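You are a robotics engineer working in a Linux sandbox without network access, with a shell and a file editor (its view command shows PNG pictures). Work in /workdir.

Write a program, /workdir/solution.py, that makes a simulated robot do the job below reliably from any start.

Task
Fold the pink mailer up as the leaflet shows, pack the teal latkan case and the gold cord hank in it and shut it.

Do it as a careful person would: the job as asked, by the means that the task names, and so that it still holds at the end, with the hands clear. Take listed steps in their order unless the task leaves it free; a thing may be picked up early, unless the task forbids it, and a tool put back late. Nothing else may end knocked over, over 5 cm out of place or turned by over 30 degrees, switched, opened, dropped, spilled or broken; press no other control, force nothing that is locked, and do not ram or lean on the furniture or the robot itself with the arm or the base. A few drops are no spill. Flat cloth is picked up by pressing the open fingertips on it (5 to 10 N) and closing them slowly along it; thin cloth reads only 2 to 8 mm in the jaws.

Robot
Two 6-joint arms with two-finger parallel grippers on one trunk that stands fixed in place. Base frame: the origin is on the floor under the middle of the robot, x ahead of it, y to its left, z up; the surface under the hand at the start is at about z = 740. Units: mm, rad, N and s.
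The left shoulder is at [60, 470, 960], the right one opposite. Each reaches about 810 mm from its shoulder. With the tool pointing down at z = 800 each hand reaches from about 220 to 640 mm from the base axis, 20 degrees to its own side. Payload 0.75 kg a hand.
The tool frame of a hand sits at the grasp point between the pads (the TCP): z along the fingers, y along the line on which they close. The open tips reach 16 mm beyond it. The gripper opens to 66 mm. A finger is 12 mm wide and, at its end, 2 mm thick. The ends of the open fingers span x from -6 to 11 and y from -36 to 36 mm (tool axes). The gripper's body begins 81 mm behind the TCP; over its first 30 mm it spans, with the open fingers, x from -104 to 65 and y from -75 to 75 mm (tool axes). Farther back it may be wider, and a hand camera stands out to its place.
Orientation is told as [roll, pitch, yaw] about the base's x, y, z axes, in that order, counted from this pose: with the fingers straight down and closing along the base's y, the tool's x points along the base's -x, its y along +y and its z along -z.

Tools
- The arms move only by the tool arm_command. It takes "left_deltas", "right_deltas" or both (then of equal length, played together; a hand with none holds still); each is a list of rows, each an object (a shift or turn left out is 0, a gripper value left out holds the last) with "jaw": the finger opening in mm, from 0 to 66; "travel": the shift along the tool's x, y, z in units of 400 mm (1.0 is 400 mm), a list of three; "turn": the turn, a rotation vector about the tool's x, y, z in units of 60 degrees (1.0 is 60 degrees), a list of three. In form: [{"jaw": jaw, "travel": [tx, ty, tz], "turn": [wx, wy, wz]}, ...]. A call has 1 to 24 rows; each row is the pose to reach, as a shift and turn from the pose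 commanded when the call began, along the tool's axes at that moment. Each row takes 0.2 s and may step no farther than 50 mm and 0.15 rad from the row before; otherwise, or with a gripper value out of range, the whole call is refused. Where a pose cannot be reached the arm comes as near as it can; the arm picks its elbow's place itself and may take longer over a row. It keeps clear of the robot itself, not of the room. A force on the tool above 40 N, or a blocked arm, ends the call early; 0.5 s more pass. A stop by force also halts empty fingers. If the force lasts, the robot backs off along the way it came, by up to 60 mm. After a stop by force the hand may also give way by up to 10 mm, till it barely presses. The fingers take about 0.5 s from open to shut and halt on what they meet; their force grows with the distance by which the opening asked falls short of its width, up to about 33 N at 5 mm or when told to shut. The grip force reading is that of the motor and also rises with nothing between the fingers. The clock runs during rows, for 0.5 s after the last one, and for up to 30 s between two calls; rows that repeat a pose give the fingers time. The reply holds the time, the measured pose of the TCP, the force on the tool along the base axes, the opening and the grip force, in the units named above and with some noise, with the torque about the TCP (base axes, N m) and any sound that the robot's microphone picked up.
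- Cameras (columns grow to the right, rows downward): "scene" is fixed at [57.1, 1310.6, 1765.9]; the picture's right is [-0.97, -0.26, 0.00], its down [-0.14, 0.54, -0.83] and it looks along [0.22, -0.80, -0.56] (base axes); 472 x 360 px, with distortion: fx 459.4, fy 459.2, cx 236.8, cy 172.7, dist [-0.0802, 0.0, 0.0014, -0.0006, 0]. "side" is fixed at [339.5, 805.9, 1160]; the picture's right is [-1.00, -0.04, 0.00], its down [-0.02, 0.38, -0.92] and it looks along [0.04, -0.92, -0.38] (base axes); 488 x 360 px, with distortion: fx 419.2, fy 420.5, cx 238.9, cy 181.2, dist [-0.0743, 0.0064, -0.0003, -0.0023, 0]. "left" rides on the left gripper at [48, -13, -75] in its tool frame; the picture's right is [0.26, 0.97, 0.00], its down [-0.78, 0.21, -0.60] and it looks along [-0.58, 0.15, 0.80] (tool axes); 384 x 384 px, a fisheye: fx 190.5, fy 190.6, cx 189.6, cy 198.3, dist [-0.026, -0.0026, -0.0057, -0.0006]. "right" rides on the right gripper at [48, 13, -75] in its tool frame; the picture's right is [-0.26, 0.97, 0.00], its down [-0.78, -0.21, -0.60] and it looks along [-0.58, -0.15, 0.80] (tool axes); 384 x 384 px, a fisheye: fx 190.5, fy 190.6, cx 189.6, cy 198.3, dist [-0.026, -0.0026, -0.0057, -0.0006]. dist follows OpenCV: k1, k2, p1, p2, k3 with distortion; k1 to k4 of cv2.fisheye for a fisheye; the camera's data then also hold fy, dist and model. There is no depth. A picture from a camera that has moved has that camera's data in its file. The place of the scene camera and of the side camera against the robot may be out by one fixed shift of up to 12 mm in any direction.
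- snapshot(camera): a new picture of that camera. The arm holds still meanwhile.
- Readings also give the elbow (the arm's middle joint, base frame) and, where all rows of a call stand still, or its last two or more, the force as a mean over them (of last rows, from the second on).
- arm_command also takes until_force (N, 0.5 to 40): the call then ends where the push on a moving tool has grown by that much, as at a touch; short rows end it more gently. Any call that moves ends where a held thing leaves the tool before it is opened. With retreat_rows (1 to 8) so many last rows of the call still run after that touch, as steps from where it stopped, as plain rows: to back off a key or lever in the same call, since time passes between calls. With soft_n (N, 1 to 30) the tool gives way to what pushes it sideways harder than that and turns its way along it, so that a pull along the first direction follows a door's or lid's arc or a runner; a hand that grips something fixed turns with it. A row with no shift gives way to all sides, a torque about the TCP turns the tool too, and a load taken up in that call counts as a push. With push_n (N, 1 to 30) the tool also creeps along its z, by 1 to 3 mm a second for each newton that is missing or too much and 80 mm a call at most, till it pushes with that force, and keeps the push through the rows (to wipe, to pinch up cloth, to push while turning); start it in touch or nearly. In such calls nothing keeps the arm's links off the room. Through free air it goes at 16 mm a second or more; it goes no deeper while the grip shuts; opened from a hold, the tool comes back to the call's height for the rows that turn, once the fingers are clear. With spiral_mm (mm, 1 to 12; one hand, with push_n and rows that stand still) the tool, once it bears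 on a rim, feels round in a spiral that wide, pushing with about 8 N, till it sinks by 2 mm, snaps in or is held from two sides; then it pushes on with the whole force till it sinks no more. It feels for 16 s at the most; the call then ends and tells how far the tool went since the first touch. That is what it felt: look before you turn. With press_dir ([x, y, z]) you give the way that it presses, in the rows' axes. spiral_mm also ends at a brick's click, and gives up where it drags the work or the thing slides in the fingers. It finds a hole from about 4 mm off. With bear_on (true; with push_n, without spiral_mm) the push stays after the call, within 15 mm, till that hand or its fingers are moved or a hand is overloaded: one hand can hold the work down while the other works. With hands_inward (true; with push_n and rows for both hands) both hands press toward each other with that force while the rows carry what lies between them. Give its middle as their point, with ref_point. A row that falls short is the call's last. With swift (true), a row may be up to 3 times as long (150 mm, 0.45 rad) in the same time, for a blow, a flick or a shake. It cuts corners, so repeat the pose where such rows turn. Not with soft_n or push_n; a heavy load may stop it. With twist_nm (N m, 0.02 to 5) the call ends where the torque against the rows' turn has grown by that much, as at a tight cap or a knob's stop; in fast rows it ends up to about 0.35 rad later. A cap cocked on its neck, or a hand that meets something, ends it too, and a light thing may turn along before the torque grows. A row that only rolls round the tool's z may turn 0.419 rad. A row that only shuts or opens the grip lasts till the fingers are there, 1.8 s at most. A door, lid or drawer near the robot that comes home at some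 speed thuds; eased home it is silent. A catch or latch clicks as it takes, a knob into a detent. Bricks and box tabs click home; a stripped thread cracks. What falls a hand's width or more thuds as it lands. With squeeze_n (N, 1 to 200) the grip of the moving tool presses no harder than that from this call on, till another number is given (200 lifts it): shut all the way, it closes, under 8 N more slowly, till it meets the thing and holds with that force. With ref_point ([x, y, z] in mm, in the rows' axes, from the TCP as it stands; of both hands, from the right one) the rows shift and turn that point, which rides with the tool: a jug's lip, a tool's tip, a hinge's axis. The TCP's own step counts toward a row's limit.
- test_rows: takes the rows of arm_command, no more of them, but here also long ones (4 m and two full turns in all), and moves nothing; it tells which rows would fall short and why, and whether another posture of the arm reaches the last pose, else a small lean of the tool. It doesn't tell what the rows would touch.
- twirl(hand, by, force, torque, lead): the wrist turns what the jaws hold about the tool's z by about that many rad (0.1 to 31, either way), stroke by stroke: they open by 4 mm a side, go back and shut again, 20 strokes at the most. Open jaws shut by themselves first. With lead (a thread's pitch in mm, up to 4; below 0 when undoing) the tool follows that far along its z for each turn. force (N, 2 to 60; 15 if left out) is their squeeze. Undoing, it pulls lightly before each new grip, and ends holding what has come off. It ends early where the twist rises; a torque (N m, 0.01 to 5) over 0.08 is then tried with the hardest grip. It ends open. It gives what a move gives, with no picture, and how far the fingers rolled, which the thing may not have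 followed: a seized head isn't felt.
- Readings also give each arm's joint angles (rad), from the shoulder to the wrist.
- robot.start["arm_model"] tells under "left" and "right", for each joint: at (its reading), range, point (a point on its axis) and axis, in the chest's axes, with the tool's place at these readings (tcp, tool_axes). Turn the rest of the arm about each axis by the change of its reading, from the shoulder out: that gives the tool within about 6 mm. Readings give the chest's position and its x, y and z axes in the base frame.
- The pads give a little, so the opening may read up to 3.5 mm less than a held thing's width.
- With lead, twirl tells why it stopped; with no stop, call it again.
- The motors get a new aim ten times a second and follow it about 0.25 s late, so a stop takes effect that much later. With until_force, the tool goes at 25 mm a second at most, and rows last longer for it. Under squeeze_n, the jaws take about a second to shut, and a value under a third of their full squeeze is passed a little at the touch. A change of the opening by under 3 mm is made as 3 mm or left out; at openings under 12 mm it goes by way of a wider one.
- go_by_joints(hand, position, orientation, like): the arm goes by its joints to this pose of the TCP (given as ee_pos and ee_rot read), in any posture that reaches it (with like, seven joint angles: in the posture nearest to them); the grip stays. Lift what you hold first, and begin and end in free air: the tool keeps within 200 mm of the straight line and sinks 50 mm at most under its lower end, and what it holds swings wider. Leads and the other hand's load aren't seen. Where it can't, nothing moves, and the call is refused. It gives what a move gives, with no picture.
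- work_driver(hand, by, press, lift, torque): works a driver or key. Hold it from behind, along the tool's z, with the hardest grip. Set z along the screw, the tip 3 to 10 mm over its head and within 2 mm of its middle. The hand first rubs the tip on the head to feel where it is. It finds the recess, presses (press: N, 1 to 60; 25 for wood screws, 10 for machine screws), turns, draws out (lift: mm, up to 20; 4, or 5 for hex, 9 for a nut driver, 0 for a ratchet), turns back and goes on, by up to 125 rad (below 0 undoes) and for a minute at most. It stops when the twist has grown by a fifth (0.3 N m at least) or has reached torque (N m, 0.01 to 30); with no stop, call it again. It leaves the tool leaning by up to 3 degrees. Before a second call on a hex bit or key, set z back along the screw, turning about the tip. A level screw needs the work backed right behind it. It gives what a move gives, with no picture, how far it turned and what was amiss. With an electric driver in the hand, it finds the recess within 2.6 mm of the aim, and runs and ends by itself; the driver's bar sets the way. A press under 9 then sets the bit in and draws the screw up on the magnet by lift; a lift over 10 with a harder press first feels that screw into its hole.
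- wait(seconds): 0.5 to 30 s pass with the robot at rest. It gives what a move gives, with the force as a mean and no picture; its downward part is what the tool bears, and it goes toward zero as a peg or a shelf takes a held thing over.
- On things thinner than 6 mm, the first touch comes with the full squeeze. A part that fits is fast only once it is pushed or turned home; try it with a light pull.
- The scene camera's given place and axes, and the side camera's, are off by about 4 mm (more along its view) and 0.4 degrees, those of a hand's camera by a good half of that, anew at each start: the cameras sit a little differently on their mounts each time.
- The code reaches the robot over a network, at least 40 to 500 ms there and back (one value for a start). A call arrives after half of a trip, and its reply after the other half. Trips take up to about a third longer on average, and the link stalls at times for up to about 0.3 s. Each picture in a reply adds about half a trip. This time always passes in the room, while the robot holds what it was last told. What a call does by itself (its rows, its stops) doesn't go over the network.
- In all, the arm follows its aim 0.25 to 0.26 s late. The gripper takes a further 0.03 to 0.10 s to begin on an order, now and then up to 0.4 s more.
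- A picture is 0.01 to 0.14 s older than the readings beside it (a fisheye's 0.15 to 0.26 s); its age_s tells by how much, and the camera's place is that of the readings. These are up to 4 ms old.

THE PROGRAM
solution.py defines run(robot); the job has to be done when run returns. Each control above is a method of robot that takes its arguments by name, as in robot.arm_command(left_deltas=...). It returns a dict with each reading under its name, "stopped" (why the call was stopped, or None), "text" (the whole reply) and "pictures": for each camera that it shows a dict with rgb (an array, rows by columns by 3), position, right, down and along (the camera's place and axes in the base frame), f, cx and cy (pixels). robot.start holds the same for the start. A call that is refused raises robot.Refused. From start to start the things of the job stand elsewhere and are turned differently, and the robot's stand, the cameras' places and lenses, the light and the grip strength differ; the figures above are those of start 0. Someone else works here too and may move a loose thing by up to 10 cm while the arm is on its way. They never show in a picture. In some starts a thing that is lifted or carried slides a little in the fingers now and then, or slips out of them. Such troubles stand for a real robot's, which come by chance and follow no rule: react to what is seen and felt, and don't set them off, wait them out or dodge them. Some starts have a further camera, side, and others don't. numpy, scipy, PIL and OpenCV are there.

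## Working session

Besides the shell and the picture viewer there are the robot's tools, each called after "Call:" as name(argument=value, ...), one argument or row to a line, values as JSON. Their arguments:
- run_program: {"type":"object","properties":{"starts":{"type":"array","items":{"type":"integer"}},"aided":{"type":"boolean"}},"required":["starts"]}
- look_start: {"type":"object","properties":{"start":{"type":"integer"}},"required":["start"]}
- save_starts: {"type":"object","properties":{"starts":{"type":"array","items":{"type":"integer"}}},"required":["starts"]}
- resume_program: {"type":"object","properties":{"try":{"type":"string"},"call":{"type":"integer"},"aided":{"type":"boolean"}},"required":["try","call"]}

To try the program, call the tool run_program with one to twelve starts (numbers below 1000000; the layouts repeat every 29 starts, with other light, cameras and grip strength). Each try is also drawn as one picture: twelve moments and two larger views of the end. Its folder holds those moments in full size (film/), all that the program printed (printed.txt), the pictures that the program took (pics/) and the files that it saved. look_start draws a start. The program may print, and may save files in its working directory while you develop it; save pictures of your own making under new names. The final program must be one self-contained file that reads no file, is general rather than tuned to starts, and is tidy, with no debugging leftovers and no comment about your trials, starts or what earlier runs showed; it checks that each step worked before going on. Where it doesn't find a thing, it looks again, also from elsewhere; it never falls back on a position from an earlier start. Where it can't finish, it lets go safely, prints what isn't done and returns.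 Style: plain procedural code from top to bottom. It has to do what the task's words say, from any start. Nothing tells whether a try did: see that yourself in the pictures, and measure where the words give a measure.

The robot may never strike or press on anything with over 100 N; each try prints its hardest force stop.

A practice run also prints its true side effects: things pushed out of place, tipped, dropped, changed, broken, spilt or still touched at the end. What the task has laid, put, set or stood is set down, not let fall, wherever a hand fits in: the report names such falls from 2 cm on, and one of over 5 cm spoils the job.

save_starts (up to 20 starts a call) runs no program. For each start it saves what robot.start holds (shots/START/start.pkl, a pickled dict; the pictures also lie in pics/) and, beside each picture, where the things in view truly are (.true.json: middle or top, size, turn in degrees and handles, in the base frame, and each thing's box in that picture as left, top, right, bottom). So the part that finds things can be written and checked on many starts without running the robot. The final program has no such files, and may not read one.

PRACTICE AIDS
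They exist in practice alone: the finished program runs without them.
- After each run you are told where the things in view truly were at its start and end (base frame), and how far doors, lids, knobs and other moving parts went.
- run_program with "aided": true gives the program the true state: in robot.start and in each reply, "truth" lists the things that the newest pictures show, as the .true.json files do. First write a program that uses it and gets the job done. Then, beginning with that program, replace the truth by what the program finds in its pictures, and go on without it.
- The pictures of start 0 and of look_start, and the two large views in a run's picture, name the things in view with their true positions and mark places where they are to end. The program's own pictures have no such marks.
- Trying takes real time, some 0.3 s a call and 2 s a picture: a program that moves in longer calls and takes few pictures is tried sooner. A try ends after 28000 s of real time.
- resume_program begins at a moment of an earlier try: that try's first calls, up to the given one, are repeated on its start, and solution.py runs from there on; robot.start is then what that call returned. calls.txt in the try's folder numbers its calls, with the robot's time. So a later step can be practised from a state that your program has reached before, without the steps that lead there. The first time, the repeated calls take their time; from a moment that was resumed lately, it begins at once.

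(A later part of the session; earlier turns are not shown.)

```bash
cd /workdir && cat src/kin.py src/motion.py src/model.py src/track.py src/calib.py src/items.py; cat dry.py
```

```text
import numpy as np
from scipy.spatial.transform import Rotation as Rot
R0=np.diag([-1.,1,-1])
def rv(w): return Rot.from_rotvec(w).as_matrix()
def eul(e): return Rot.from_euler('xyz',e).as_matrix()@R0
def pose(r,h): return np.array(r[h+'_ee_pos']), eul(r[h+'_ee_rot'])
J6=[0,1,3,4,5,6]
def mkarm(start,h):
    m=start['arm_model'][h]; c=np.array([0,0,960.])
    ax=np.array(m['axis'])[J6]; ax/=np.linalg.norm(ax,axis=1,keepdims=True)
    return dict(at=np.array(m['at'])[J6],pt=np.array(m['point'])[J6]+c,ax=ax,tcp=np.array(m['tcp'])+c,R=Rot.from_matrix(np.array(m['tool_axes']).T).as_matrix(),rng=np.array(m['range'])[J6])
def fk(a,q,jac=False):
    R=np.eye(3); t=np.zeros(3); A=[];P=[]
    for j in range(6):
        A.append(R@a['ax'][j]); P.append(R@a['pt'][j]+t)
        Q=rv(a['ax'][j]*(q[j]-a['at'][j])); t=t+R@(a['pt'][j]-Q@a['pt'][j]); R=R@Q
    p=R@a['tcp']+t
    if not jac: return p,R@a['R']
    A=np.array(A); return p,R@a['R'],np.vstack([np.cross(A,p-np.array(P)).T,A.T])
def ik(a,p,R,q):
    q=np.array(q,float)
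    for i in range(50):
        p1,R1,J=fk(a,q,True); e=np.r_[(p-p1)/300,Rot.from_matrix(R@R1.T).as_rotvec()]; J[:3]/=300
        if np.abs(e).max()<1e-6: break
        d=np.linalg.solve(J.T@J+1e-5*np.eye(6),J.T@e); q+=d*min(1,0.3/np.abs(d).max())
    return q,np.abs(e).max()
import re
import numpy as np
from kin import *
HANDS=('left','right'); SIDE={'left':1,'right':-1}
SAG=np.array([0,18,5.5,0,.5,0])/1000; DRAG=np.array([4.5,16,11.5,7,7,6])/1000
SOFT=np.array([5.9,4.9,3.0,15,6.2,40])/1e6
W={}; CHECK=[None]
class Trouble(Exception): pass
def log3(R): return Rot.from_matrix(R).as_rotvec()
def joints(h): return np.array(W['read'][h+'_joint angles'])[J6]
def begin(robot):
    W.update(robot=robot,read=robot.start)
    for h in HANDS:
        a=mkarm(robot.start,h); W[h]=a
        a.update(off=np.zeros(6),q=a['at'].copy(),way=np.zeros(6),cmd=fk(a,a['at']),jaw=66.,bias=np.zeros(6))
def where(h): return fk(W[h],joints(h)+W[h]['off'])
def aim(h): return fk(W[h],W[h]['q']+W[h]['off'])
def home(h,p,R):
    a=W[h]; q,e=ik(a,np.array(p,float),R,a['q']); 
    r=W['robot'].go_by_joints(hand=h,position=[float(x) for x in p],orientation=[float(x) for x in Rot.from_matrix(R@R0.T).as_euler('xyz')]); W['read']=r
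    a.update(q=q,cmd=(np.array(p,float),R),way=np.zeros(6),home=q)
def rows_for(a,path):
    out=[]
    for p,R,jaw,F in path:
        q,e=ik(a,p,R,a['q']+a['off']); q=q-a['off']
        if e>1e-3 or (q<a['rng'][:,0]+.02).any() or (q>a['rng'][:,1]-.02).any() or q[2]<.3: raise Trouble(f'cannot reach {p.round()} {q.round(2)} {e}')
        bend=SOFT*(F@fk(a,q,True)[2][:3]); a['way']=np.clip(a['way']+(q+bend-a['q']-a.get('bend',0))/.002,-1,1); a.update(q=q,bend=bend,push=F)
        if jaw is not None: a['jaw']=jaw
        out.append((*fk(a,q+bend-SAG-a['bias']+DRAG*a['way']),a['jaw']))
    return out
def play(paths,**kw):
    n=max(len(p) for p in paths.values())
    if W.get('check'): CHECK[0](paths)
    A={h:dict(W[h]) for h in HANDS}
    C={h:rows_for(A[h],list(paths[h])+[paths[h][-1]]*(n-len(paths[h]))) if h in paths else [(*W[h].get('goal',W[h]['cmd']),W[h]['jaw'])]*n for h in HANDS}
    for h in HANDS: W[h].update(A[h],goal=C[h][-1][:2])
    i=0
    while i<n:
        last={h:W[h]['cmd'] for h in HANDS}; D={h:[] for h in HANDS}; at=[]
        for m in range(i,n):
            k=int(max(max(np.linalg.norm(C[h][m][0]-last[h][0])/48,np.linalg.norm(log3(last[h][1].T@C[h][m][1]))/.145) for h in C))+1
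            for h in C:
                p,R,j=C[h][m]; p0,Ra=last[h]
                D[h]+=[(p0+(p-p0)*(t+1)/k,Ra@rv(log3(Ra.T@R)*(t+1)/k),j) for t in range(k)]; last[h]=(p,R)
            at+=[m]*(k-1)+[m+1]
        size=-(-len(at)//-(-len(at)//24)); arg={}
        for h in D:
            p0,Ra=W[h]['cmd']
            arg[h+'_deltas']=[dict(jaw=float(j),travel=(Ra.T@(p-p0)/400).tolist(),turn=(log3(Ra.T@R)/(np.pi/3)).tolist()) for p,R,j in D[h][:size]]
            W[h]['cmd']=D[h][size-1][:2]
        r=W['robot'].arm_command(**arg,**kw); W['read']=r
        if r['stopped']:
            print('STOPPED',r['stopped'][:70])
            for h in D: W[h]['cmd']=fk(W[h],joints(h)-SAG)
            if 'left the tool' in r['stopped']:
                row=int(re.search(r'row (\d+)',r['stopped'])[1]); i=min(at[row-3] if row>2 else i,n-1); continue
            for h in D: W[h].update(q=joints(h),push=np.zeros(3),bend=0,goal=W[h]['cmd'],jaw=D[h][0][2])
            raise Trouble(r['stopped'])
        i=at[size-1]
    return r
def route(h,pts,step=25,turn=.1):
    """pts: list of (p,R[,jaw[,step]])"""
    p0,Ra=aim(h); out=[]; F0=W[h].get('push',np.zeros(3))
    for w in pts:
        p,R=np.array(w[0],float),w[1]; jaw=w[2] if len(w)>2 else None; st=w[3] if len(w)>3 else step
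        F=w[4] if len(w)>4 else np.zeros(3)
        r=log3(Ra.T@R); k=int(max(np.linalg.norm(p-p0)/st,np.linalg.norm(r)/turn,np.linalg.norm(F-F0)/6))+1
        out+=[(p0+(p-p0)*(i+1)/k,Ra@rv(r*(i+1)/k),jaw,F0+(F-F0)*(i+1)/k) for i in range(k)]; p0,Ra,F0=p,R,F
    return out
def go(h,*pts,step=25,**kw): return play({h:route(h,pts,step)},**kw)
def both(L,Rr,step=25,**kw): return play({'left':route('left',L,step),'right':route('right',Rr,step)},**kw)
def snap(c):
    r=W['robot'].snapshot(camera=c); W['truth']=r.get('truth'); return r['pictures'][c]
def deg(*e): return eul(np.radians(e))
import numpy as np, cv2
from kin import rv, Rot
HALF=1.4
def build():
    P={}
    def add(n,par,piv,ax,poly): P[n]=dict(parent=par,pivot=np.array([*piv,0.]),axis=np.array([*ax,0.]),poly=np.array([[u,v,0.] for u,v in poly]))
    def sym(h): return h+[(u,-v) for u,v in h[::-1]]
    add('base',None,(0,0),(0,1),sym([(-56.5,93.3),(56.5,93.3)]))
    add('front','base',(-56.5,0),(0,1),sym([(-109.4,3),(-112.6,7.7),(-118.7,10),(-118.7,90),(-56.5,90)]))
    add('back','base',(56.5,0),(0,-1),sym([(56.5,90),(119.4,90)]))
    add('lid','back',(119.4,0),(0,-1),sym([(119.4,82),(229,82)]))
    add('tuck','lid',(229,0),(0,-1),sym([(229,77.2),(265,76.8),(275,73.6),(282,66.4),(285,57)]))
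    for s,k in ((1,'L'),(-1,'R')):
        def side(n,par,v,poly): add(n+k,par if par in P else par+k,(0,s*v),(s,0),[(a,s*b) for a,b in poly])
        side('fear','front',90,[(-60,90),(-116.7,90),(-115.5,115.5),(-101.3,141.3),(-60,141.3)])
        side('bear','back',90,[(60,90),(116.7,90),(115.5,115.5),(101.3,141.3),(60,141.3)])
        side('outer','base',93.3,[(-57.5,93.3),(57.5,93.3),(57.5,156.3),(-57.5,156.3)])
        side('top','outer',156.3,[(-53.5,156.3),(53.5,156.3),(53.5,163.2),(-53.5,163.2)])
        side('inner','top',163.2,[(-53.5,163.2),(53.5,163.2),(50.8,222.8),(40,222.8),(39,225.5),(20,225.5),(19,222.8),(-19,222.8),(-20,225.5),(-39,225.5),(-40,222.8),(-50.8,222.8)])
        side('wing','lid',82,[(123,82),(222.5,82),(203.2,135),(168.6,135),(152.5,125.7),(138.3,113.5),(127.6,99.3)])
    return P
PANELS=build()
def frames(ang):
    F={}
    for n,p in PANELS.items():
        if p['parent'] is None: F[n]=(np.eye(3),np.zeros(3)); continue
        R,t=F[p['parent']]; Q=rv(p['axis']*np.radians(ang.get(n,0.)))
        F[n]=(R@Q,t+R@(p['pivot']-Q@p['pivot']))
    return F
def lens(cam,X):
    x,y,z=X[...,0],X[...,1],X[...,2]; k=cam['dist']
    if cam['model']=='fisheye':
        r=np.hypot(x,y)+1e-9; th=np.minimum(np.arctan2(r,z),1.45); t2=th*th
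        s=th*(1+t2*(k[0]+t2*(k[1]+t2*(k[2]+t2*k[3]))))/r; a,b=x*s,y*s
    else:
        z=np.maximum(z,1e-3); a,b=x/z,y/z; r2=np.minimum(a*a+b*b,1.5); g=1+r2*(k[0]+r2*(k[1]+r2*k[4]))
        a,b=a*g+2*k[2]*a*b+k[3]*(r2+2*a*a), b*g+k[2]*(r2+2*b*b)+2*k[3]*a*b
    return np.stack([cam['f']*a+cam['cx'],cam['fy']*b+cam['cy']],-1)
def campose(cam): return np.array(cam['position'],float), Rot.from_matrix(np.array([cam['right'],cam['down'],cam['along']]).T).as_matrix()
def samp(img,p): return cv2.remap(img,p[...,0].astype(np.float32),p[...,1].astype(np.float32),cv2.INTER_LINEAR)
from model import *
NAMES=list(PANELS); HINGES=NAMES[1:]
def family(n): return [n]+[m for k,p in PANELS.items() if p['parent']==n for m in family(k)]
MOVES=np.array([[k in family(n) for k in NAMES] for n in HINGES])
SHEET=np.full((460,420),-1,np.int16)
for i,p in enumerate(PANELS.values()): cv2.fillPoly(SHEET,[np.round((p['poly'][:,:2]+[125,230])*16).astype(np.int32)],i,shift=4)
def sheet(X): return SHEET[np.clip(np.round(X[...,1]+230).astype(int),0,459),np.clip(np.round(X[...,0]+125).astype(int),0,419)]
def rims(step=5):
    out=[]
    for i,p in enumerate(PANELS.values()):
        Q=p['poly']; sg=np.sign(np.cross(Q,np.roll(Q,-1,0))[:,2].sum())
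        for a,b in zip(Q,np.roll(Q,-1,0)):
            L=np.linalg.norm(b-a); k=max(1,int(L/step)); n=sg*np.cross((b-a)/L,[0,0,1])
            out+=[(a+(b-a)*(j+.5)/k,n,i) for j in range(k)]
    X,N,I=map(np.array,zip(*out)); J=sheet(X+2*N); kin=np.array([j>=0 and (PANELS[NAMES[j]]['parent']==NAMES[i] or PANELS[NAMES[i]]['parent']==NAMES[j]) for i,j in zip(I,J)])
    return X,N,I,~kin
RX,RN,RI,FREE=rims()
def unit(v): return v/(np.linalg.norm(v,axis=-1,keepdims=True)+1e-9)
def dot(a,b): return (a*b).sum(-1)
def prepare(cam,c,R):
    im=cv2.GaussianBlur(cam['rgb'].astype(np.float32),(0,0),.8); br=im.max(2)
    dark=cv2.morphologyEx((br<.27*np.percentile(br,90)).astype(np.uint8),cv2.MORPH_OPEN,np.ones((4,4),np.uint8))
    pink=(im[...,0]*.6+im[...,2]*.4-im[...,1])/(br+20); clear=1-cv2.dilate(dark,np.ones((5,5),np.uint8)).astype(np.float32)
    return dict(cam=cam,c=c,R=R,pink=pink,light=np.log(br+20),clear=clear,card=(np.clip((pink-.05)/.1,0,1)-.5)*clear)
def stack(ang):
    F=frames(ang); return np.array([F[n][0] for n in NAMES]),np.array([F[n][1] for n in NAMES])
def first_hit(RS,TS,c,X):
    """for rays from c through the points X: how far along the nearest panel lies (1 = at the point)"""
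    o=np.einsum('kji,kj->ki',RS,c-TS)[:,None]; d=(X-c)@RS; t=-o[...,2]/(d[...,2]+1e-9)
    on=(sheet(o+np.clip(t,-9,9)[...,None]*d)==np.arange(len(NAMES))[:,None])&(t>0)
    return np.where(on,t,np.inf).min(0)
def local(v,b):
    RB=rv([0,0,b[2]]); return RB.T@(v['c']-[b[0],b[1],b[3]]),RB.T@v['R']
def edges(v,b,RS,TS,pick=slice(None)):
    """the model's edges that this view shows: points, outward directions, panels, and which stand against the background"""
    c,R=local(v,b); I=RI[pick]; Q=RS[I]; X=np.einsum('nij,nj->ni',Q,RX[pick])+TS[I]; n=np.einsum('nij,nj->ni',Q,RN[pick]); m=Q[:,:,2]
    d=X-c; far=np.linalg.norm(d,axis=1); d=d/far[:,None]; w=np.cross(np.cross(n,m),d); span=np.linalg.norm(w,axis=1); w=unit(w)*np.sign(dot(w,n))[:,None]
    free=FREE[pick]; rim=X+HALF*m*np.where(free,-np.sign(dot(d,m))*(dot(d,n)>0),np.sign(dot(w,m)))[:,None]; gap=(1+far/80)[:,None]
    outer=np.isinf(np.minimum(first_hit(RS,TS,c,rim+w*gap),first_hit(RS,TS,c,rim+w*.8)))
    seen=np.minimum(first_hit(RS,TS,c,X+w*gap),first_hit(RS,TS,c,X-w*gap))>1-12/far
    outer&=~free|(np.abs(dot(d,m))>.12); ok=(outer|(seen&free))&(d@R[:,2]>.45)&(span>.3)
    return np.where(outer[:,None],rim,X)[ok],w[ok],I[ok],outer[ok]
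def pixels(v,b,X,w):
    c,R=local(v,b); f=lambda X:lens(v['cam'],(X-c)@R); p=f(X); t=unit(f(X+np.cross(w,unit(X-c)))-p); n=np.c_[t[:,1],-t[:,0]]; k=dot(f(X+w)-p,n)
    return p,n*np.sign(k)[:,None],np.abs(k)
def contrast(v,p,n,outer,s):
    """edge strength (0 to about 1) at offsets s along the normals, and where the view is clear"""
    Q=p[:,None]+s[:,None]*n[:,None]; h=1.5*n[:,None]
    dp=samp(v['pink'],Q-h)-samp(v['pink'],Q+h); dl=samp(v['light'],Q-h)-samp(v['light'],Q+h)
    clear=samp(v['clear'],Q)>.9
    return np.where(outer[:,None],dp/.13,np.hypot(dp/.1,dl/.3))*clear,clear
AREA=[30]
def cover(v,b,RS,TS):
    c,R=local(v,b); p=np.round(8*lens(v['cam'],(np.einsum('nij,nj->ni',RS[RI],RX)+TS[RI]-c)@R)).astype(np.int32); mask=np.zeros(v['card'].shape,np.uint8)
    for i in range(len(NAMES)): cv2.fillPoly(mask,[p[RI==i]],1,shift=3)
    return v['card'][mask>0].sum()
def support(views,b,ang,pick):
    RS,TS=stack(ang); total=0
    for v in views:
        total+=cover(v,b,RS,TS)/AREA[0]; X,w,I,outer=edges(v,b,RS,TS,pick)
        if not len(X): continue
        p,n,k=pixels(v,b,X,w); g,clear=contrast(v,p,n,outer,np.arange(-1.5,1.6,.75)); ok=clear.all(1)
        bare=samp(v['pink'],(p-4*n)[None])[0]<.06
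        total+=((np.clip(g.max(1),0,1)-.4-.5*bare)*ok).sum()
    return total
def scan(views,b,ang,name,values,guess):
    pick=np.isin(RI,[NAMES.index(n) for n in family(name)])
    return max(values,key=lambda a:support(views,b,{**ang,name:a},pick)-abs(a-guess)/30)
def search(views,b,ang,reach,turn,step):
    """the shift and turn that best lays the model's outline on the pink"""
    RS,TS=stack(ang); g=np.arange(-reach,reach+1,step); S=np.array([(x,y,0) for x in g for y in g]); T=np.arange(-turn,turn+1e-6,step/150); score=np.zeros((len(T),len(S)))
    for v in views:
        X,w,I,outer=edges(v,b,RS,TS); X,w=X[outer][::2],w[outer][::2]; c,R=local(v,b)
        if not len(X): continue
        mask=cv2.GaussianBlur(v['card'],(0,0),step/4)
        for i,t in enumerate(T):
            for sg in (1,-1): score[i]+=sg*samp(mask,lens(v['cam'],((X-sg*step*w)@rv([0,0,t]).T+S[:,None]-c)@R)).sum(1)
    i,j=np.unravel_index((score-.03*np.linalg.norm(S,axis=1)).argmax(),score.shape)
    return b+np.r_[(rv([0,0,b[2]])@S[j])[:2],T[i],0]
def refine(views,b,ang,slack,ranges):
    b=b.copy(); a0=np.array([ang[n] for n in HINGES]); a=a0.copy(); stiff=np.r_[.01,.01,.01,np.array([slack[n] for n in HINGES],float)**-2]
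    for Wd in ranges:
        RS,TS=stack(dict(zip(HINGES,a))); J=[];E=[];K=[];asked=0
        axis=np.array([RS[i+1]@PANELS[n]['axis'] for i,n in enumerate(HINGES)]); pivot=np.array([RS[i+1]@PANELS[n]['pivot']+TS[i+1] for i,n in enumerate(HINGES)])
        for v in views:
            X,w,I,outer=edges(v,b,RS,TS)
            if not len(X): continue
            p,n,k=pixels(v,b,X,w); s=np.arange(-Wd,Wd+.01,.25); g,clear=contrast(v,p,n,outer,s)
            i=(g*np.exp(-.5*(s/Wd)**2)).argmax(1); use=(g[np.arange(len(i)),i]>.45)&clear[:,len(s)//2]; asked+=(clear.all(1)&outer).sum()
            arm=np.cross(axis[:,None],X-pivot[:,None])*MOVES[:,I,None]
            J.append((np.c_[w[:,:2],np.cross(X,w)[:,2]*np.pi/180,dot(arm,w).T*np.pi/180]*k[:,None])[use]); E.append(s[i][use]); K.append(np.where(outer,1,.25)[use])
        J,E,K=np.vstack(J),np.concatenate(E),np.concatenate(K); x=np.zeros(len(stiff))
        for it in range(5):
            wt=K/(1+((E-J@x)/(.3+Wd/5))**2)/(1+Wd/2)**2
            x=np.linalg.solve(J.T@(J*wt[:,None])+np.diag(stiff),J.T@(wt*E)-stiff*np.r_[0,0,0,a-a0])
        b[:3]+=np.r_[(rv([0,0,b[2]])@[x[0],x[1],0])[:2],np.radians(x[2])]; a+=x[3:]
    return b,dict(zip(HINGES,a)),((np.abs(E-J@x)<1.5)&(K==1)).sum()/max(asked,30)
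def track(views,b,ang,expect,reach=24):
    ang={**ang,**expect}; slack={n:12 if n in expect else 3 if abs(ang[n])>6 else .7 for n in HINGES}
    b=search(views,b,ang,reach,min(reach/130,.5),6 if reach<40 else 12); b,_,fit=refine(views,b,ang,slack,(8,5))
    for n in list(expect)*(1+(len(expect)>1)): ang[n]=scan(views,b,ang,n,range(0,94 if n in ('back','lid','outerL','outerR') else 150,3),expect[n])
    return refine(views,b,ang,slack,(5,3,2,2))
from motion import *
from track import *
def finger_edges(jaw):
    X=[];T=[]
    for sg in (1,-1):
        for a,b,t0,t1,n,o in (((-1.5,0,17),(-25.7,6.8,-49),.06,.9,14,1),((8,0,17),(-1.5,0,17),.3,.7,4,1),((8,2.4,17),(17.45,21.7,-29),.1,.6,10,-1)):
            a,b=[(np.array(p)+[0,jaw/2,0])*[1,sg,1] for p in (a,b)]
            for t in np.linspace(t0,t1,n): X.append(a+(b-a)*t);T.append((b-a)/np.linalg.norm(b-a)*sg*o)
    return np.array(X),np.array(T)
def see_fingers(cam,jaw,c,R,Wd):
    X,T=finger_edges(jaw); p=lens(cam,(X-c)@R); t=unit(lens(cam,(X+T-c)@R)-p); n=np.c_[t[:,1],-t[:,0]]
    im=cv2.GaussianBlur(cam['rgb'].max(2).astype(np.float32),(0,0),.6); b=samp(im,p[:,None]+np.arange(-Wd-1,Wd+1.01,.125)[:,None]*n[:,None])
    g=(b[:,:-16]-b[:,16:])*(b[:,16:]<80); u=g.max(1)>35
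    return X[u],n[u],(dot(p,n)-Wd+g.argmax(1)*.125)[u]
def see_blank(v,b,Wd):
    X,w,I,o=edges(v,b,*stack({})); X,w=X[o],w[o]
    if not len(X): return X,X[:,:2],X[:,0],0
    p,n,k=pixels(v,b,X,w); s=np.arange(-Wd,Wd+.01,.25); g,clear=contrast(v,p,n,o[o],s); i=g.argmax(1); u=(g.max(1)>.5)&clear[:,len(s)//2]&(i>0)&(i<len(s)-1)
    return X[u],n[u],(dot(p,n)+s[i])[u],clear.all(1).sum()
def mount(h,y):
    c,R=W[h]['given']; return c+y[6:9],rv(y[9:12]/200)@R
def eye(h,q,y=None):
    p,R=fk(W[h],q+(W[h]['off'] if y is None else y[:6]/200)); c,Rc=W[h]['mount'] if y is None else mount(h,y); return p+R@c,R@Rc
def boxframe(b): return np.array([b[0],b[1],b[3]]),rv([0,0,b[2]])
TIPS=np.array([(a,b,17) for a in (-1.5,8) for b in (-2.4,2.4)])
def bundle(views,b,touches=(),ranges=(24,16,10,6,4,3)):
    x=np.r_[b*[1,1,200,1],W['left']['fix'],W['right']['fix']]; x0=np.r_[x[:3],741.4,np.zeros(24)]; sig=np.r_[30,30,30,2,np.tile([6]*6+[2.5]*3+[1.5]*3,2)]
    own=lambda x,h:x[4:].reshape(2,12)[HANDS.index(h)]; V=[prepare(cam,None,None) for h,q,cam,j in views]
    for Wd in ranges:
        obs=[]
        for v,(h,q,cam,j) in zip(V,views):
            v['c'],v['R']=eye(h,q,own(x,h)); obs.append((see_blank(v,x[:4]/[1,1,200,1],Wd),see_fingers(cam,j,*mount(h,own(x,h)),min(Wd,14))))
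        def res(x):
            o,RB=boxframe(x[:4]/[1,1,200,1]); out=[]
            for (h,q,cam,j),((X,n,tg,_),(Xf,nf,tf)) in zip(views,obs):
                c,R=eye(h,q,own(x,h)); out.append(dot(lens(cam,(X@RB.T+o-c)@R),n)-tg)
                c,R=mount(h,own(x,h)); out.append(dot(lens(cam,(Xf-c)@R),nf)-tf)
            for h,q in touches:
                p,R=fk(W[h],q+own(x,h)[:6]/200); out.append(np.full(150,(p+TIPS@R.T)[:,2].min()-x[3]-HALF+.6))
            return out
        for it in range(3):
            e=np.concatenate(res(x)); J=np.array([np.concatenate(res(x+v))-e for v in np.eye(len(x))*.05]).T/.05; w=1/(1+(e/(Wd/5))**2)/(Wd/2)**2
            x=x-np.linalg.solve(J.T@(J*w[:,None])+np.diag(sig**-2.),J.T@(w*e)+(x-x0)/sig**2)
    share=[((np.abs(e)<1.5).sum()+10)/(o[0][3]+10) for e,o in zip(res(x)[::2],obs)]; print('bundle',np.array(share)*100,x[:4])
    if min(share)<.5: return False
    for h in HANDS: W[h].update(fix=own(x,h),off=own(x,h)[:6]/200,mount=mount(h,own(x,h)))
    W['box']=x[:4]/[1,1,200,1]
    return True
def eyes_begin():
    for h in HANDS:
        a=W[h]; c,Rc=campose(W['robot'].start['pictures'][h]); p,R=fk(a,a['at']); a['given']=a['mount']=(R.T@(c-p),R.T@Rc); a['fix']=np.zeros(12)
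def find_blank(views):
    b=search(views,np.array([330,0,0,741.4]),{},196,1.2,14); return search(views,b,{},28,.14,7)
from calib import *
CASE=dict(name='teal latkan case',length=125,height=18,shown=128,side=1,strong=(1,2),weak=0,level=.1)
HANK=dict(name='gold cord hank',length=100,height=15,shown=75,side=-1,strong=(0,1),weak=2,level=.15)
def top_view(v,z):
    x,y=np.meshgrid(np.arange(120,640.),np.arange(-600,600.)); X=(np.stack([x,y,0*x+z],-1)-v['c'])@v['R']; p=lens(v['cam'],X)
    return samp(v['cam']['rgb'],p).astype(np.float32),(samp(v['clear'],p)>.5)&(unit(X)[...,2]>.5)
def blobs(v,item,z):
    im,clear=top_view(v,z+.6*item['height']); bare=clear&(im.min(2)>.72*im.max(2))
    if bare.sum()<2000: return []
    im=im/np.median(im[bare],axis=0); tint=(im[...,item['strong']].min(2)-im[...,item['weak']])/(im.max(2)+.25)
    mask=cv2.morphologyEx((tint>item['level']).astype(np.uint8),cv2.MORPH_OPEN,np.ones((2,2),np.uint8))
    mask=cv2.morphologyEx(mask,cv2.MORPH_CLOSE,cv2.getStructuringElement(cv2.MORPH_ELLIPSE,(15,15))); out=[]
    for c in cv2.findContours(mask,cv2.RETR_EXTERNAL,cv2.CHAIN_APPROX_NONE)[0]:
        if len(c)<60: continue
        (x,y),(a,b),t=cv2.minAreaRect(c)
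        if a>b: a,b,t=b,a,t+90
        out.append((abs(a-47)/12+abs(b-item['shown'])/20,x+119.5,y-600.5,t,a,b))
    return sorted(out)
import sys,os; sys.path.insert(0,'/workdir/src'); sys.path.insert(0,'/workdir'); os.makedirs('/tmp/dry',exist_ok=True); os.chdir('/tmp/dry')
import fold,dev; from fold import *
from util import load
def setup():
    S=load(10); begin(Counted(Fake(S),0)); eyes_begin(); W.update(ang=dict.fromkeys(HINGES,0.),unsure=set(),clicks=0,carrying=None,box=np.array([310,0,0,741.4]),check=True)
    for h in HANDS: W[h]['q']=W[h]['home']=ik(W[h],np.array([350,SIDE[h]*200,900.]),R0,W[h]['q'])[0]
def fakejob():
    setup()
    for p in [(0,145,175,-10,20,0),(-10,110,40,-15,5,30),(70,110,120,0,0,0),(10,130,110,-10,10,-80),(0,110,60,0,10,0)]: mv(0,p+(66,))
    look(); part1(); part2(); part3(); retreat()
if __name__=='__main__': guarded(fakejob)
```

```bash
cd /workdir; cat sm.py cl.sh; ./cl.sh 096_start9 'STAGE the flap' 40 260
```

```text
import sys,glob,re
for d in sorted(glob.glob(f'/workdir/runs/{sys.argv[1]}*'),key=lambda d:int(d.split('start')[-1]) if 'start' in d else 0):
    out=[]; lo=100
    try: L=open(d+'/log.txt').read().split('\n')
    except: continue
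    for l in L:
        if l.startswith('STAGE'):
            w=l.split(); out.append('|'+('' if w[-1]=='0' else f'RETRY{w[-1]}'))
        elif l.startswith('bundle'): lo=min([lo]+[float(x) for x in re.findall(r'\d[\d.]*',l.split(']')[0])])
        elif 'see' in l[:7]:
            f=float(re.search(r'fit ([\d.]+)',l)[1]); e=[float(x) for x in re.findall(r'-?[\d.]+(?:e.\d+)?',re.search(r'\[(.*?)\]',l)[1])]
            out+=[f'{a}{int(t)}'+(f'({x})' if abs(int(x))>5 else '') for a,t,x in re.findall(r'(\w+)\*=(-?\d+)([+-]\d+)',l)]
            if f<.7: out.append(f'fit{f}')
            if '#' in l and max(map(abs,e))>5: out.append(f'ERR{e}')
        elif l.startswith(('TROUBLE','FAILED','DONE')): out.append('<<'+l[:130]+'>>')
        elif l.startswith('STOPPED') and 'left the tool' not in l: out.append('<<'+l[:70]+'>>')
        elif l.startswith('packed?'): pass
        else:
            m=re.match(r'#(\d+) (toggle|stroke|pulled|moved|held|dwell|lid|press)',l)
            if m: out.append({'toggle':'t','stroke':'s','pulled':'d','moved':'m'}.get(m[2]) or '{'+','.join(re.findall(r'(?:front|top.|tuck|lid)=\d+',l))+'}')
            out+=[f'"{x}"' for x in re.findall(r'heard: ([^\]]*)',l)]
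    print(d.split('/')[-1],f'b{lo:.0f}',' '.join(out).replace('{}','').replace('"click, click"','CC'))
#!/bin/bash
# cl.sh RUN_startS 'from regex' [lines] [width]
sed -n "/$2/,\$p" runs/$1/log.txt | grep -v -E '^\s*$|^  File|^    [a-z^~]|Traceback|near at|left the tool' | sed -E "s/'[a-z_]+': //g; s/  +/ /g; s/\[ /[/g; s/(top|inner|wing)[LR]=[-0-9]+[+-][0-9]+ ?//g; s/\.[0-9]?([] ])/\1/g" | cut -c1-${4:-170} | head -${3:-20}
STAGE the flap is not folded 0
#444 rim: r tip[-30 -87 53] e[0 2 -0] F[3 3 20] j8 box(374,2,-3.4) front=89 innerR=96 lid=-1 wingL=89 wingR=93 
#447 gripped: l tip[55 49 197] e[-1 0 -4] F[-3 2 1] j2 box(374,1,-3.0) innerR=95 lid=0 
#448 bent: l tip[27 48 181] e[-2 -0 0] F[-1 -0 3] j2 r tip[-30 -88 53] e[0 1 -0] F[3 2 19] j8 box(374,1,-3.0) lid=3 tuck=70 
#449 over: l tip[32 47 175] e[1 -2 10 ] F[-3 3 7] j35 r tip[-30 -88 53] e[0 1 -0] F[3 3 18] j8 box(374,1,-3.0) lid=11 topR=86 tuck=58 
 see#461 fit 1.03 [0 -0 0] lid*=0-3 back=89+4 tuck*=33+0
STAGE the flap is not folded 1
#463 rim: r tip[-30 -89 53] e[0 0 -0] F[2 3 22] j8 box(366,-2,-4.0) back=91 innerR=94 lid=0 tuck=33 
#466 gripped: l tip[43 50 195] e[2 1 -2 ] F[-2 2 0] j2 box(365,-2,-4.0) back=90 innerR=93 lid=-3 topR=88 tuck=35 
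#467 bent: l tip[28 49 182] e[-1 0 0] F[0 -1 3] j2 r tip[-31 -89 53] e[-0 0 -0] F[2 4 19] j8 box(365,-3,-4.0) innerR=92 lid=0 tuck=73 
#468 over: l tip[32 46 176] e[1 -3 11] F[-2 3 8 ] j35 r tip[-31 -89 53] e[-0 0 -0] F[3 4 17] j8 box(365,-3,-4.0) lid=9 tuck=60 
 see#480 fit 0.90 [1 -1 1 ] lid*=0-3 back=90+4 tuck*=35+1
STAGE the flap is not folded 2
#482 rim: l tip[-28 89 54] e[2 -0 0] F[-1 3 0] j8 box(361,-6,-4.0) innerL=93 innerR=91 lid=0 topL=88 topR=89 tuck=35 
#483 shifted: l tip[-32 88 55] e[-1 -1 1] F[-3 4 2] j8 box(376,2,-0.9) 
 see#488 fit 0.99 [2 -0 -0] 
#490 rim: r tip[-29 -88 53] e[1 1 -0] F[3 3 19] j8 box(377,3,-1.0) z743 tilt1 lid=1 
#493 gripped: l tip[41 49 195] e[1 -0 -1 ] F[-3 4 -1] j2 box(376,2,0.0) z743 tilt1 innerR=90 lid=-2 topR=90 tuck=38 
#494 bent: l tip[28 49 182] e[-1 -0 0] F[-0 0 4] j2 r tip[-30 -89 53] e[0 0 -0] F[2 2 17] j8 box(376,2,0.0) lid=0 topR=91 tuck=73 
#495 over: l tip[32 46 177] e[2 -3 12] F[-2 3 9] j35 r tip[-30 -89 53] e[0 0 -0] F[4 6 16] j8 box(376,1,-1.0) lid=8 tuck=64 
 see#507 fit 0.96 [1 0 0] lid*=1-3 tuck*=37+1
STAGE the flap is not folded 3
#509 rim: r tip[-29 -88 54] e[1 1 0] F[3 3 21] j8 box(373,0,-1.0) innerL=92 innerR=89 lid=1 topR=92 tuck=37 
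#512 gripped: l tip[41 48 196] e[2 -0 -0] F[-1 2 0] j2 box(371,0,0.0) innerR=87 lid=-2 topR=93 tuck=39 
#513 bent: l tip[28 49 182] e[-1 0 0] F[0 -0 3] j2 r tip[-30 -89 54] e[0 0 0] F[4 2 19] j8 box(371,-1,0.0) lid=0 topR=94 tuck=73 
#514 over: l tip[33 46 178] e[2 -3 13 ] F[-2 4 10] j35 r tip[-30 -89 54] e[0 0 0] F[4 5 17] j8 box(371,-1,0.0) innerR=86 lid=5 tuck=69 
 see#526 fit 0.99 [1 -0 1 ] lid*=1-2 tuck*=38+0
 ~^^^^
 ~~~~~^^
 ^^^^^^^^^^^^^^^^^^
fold.Failed: the flap is not folded
FAILED 526 Failed('the flap is not folded') ['part3', 'closing', 'achieve'] 1556
```

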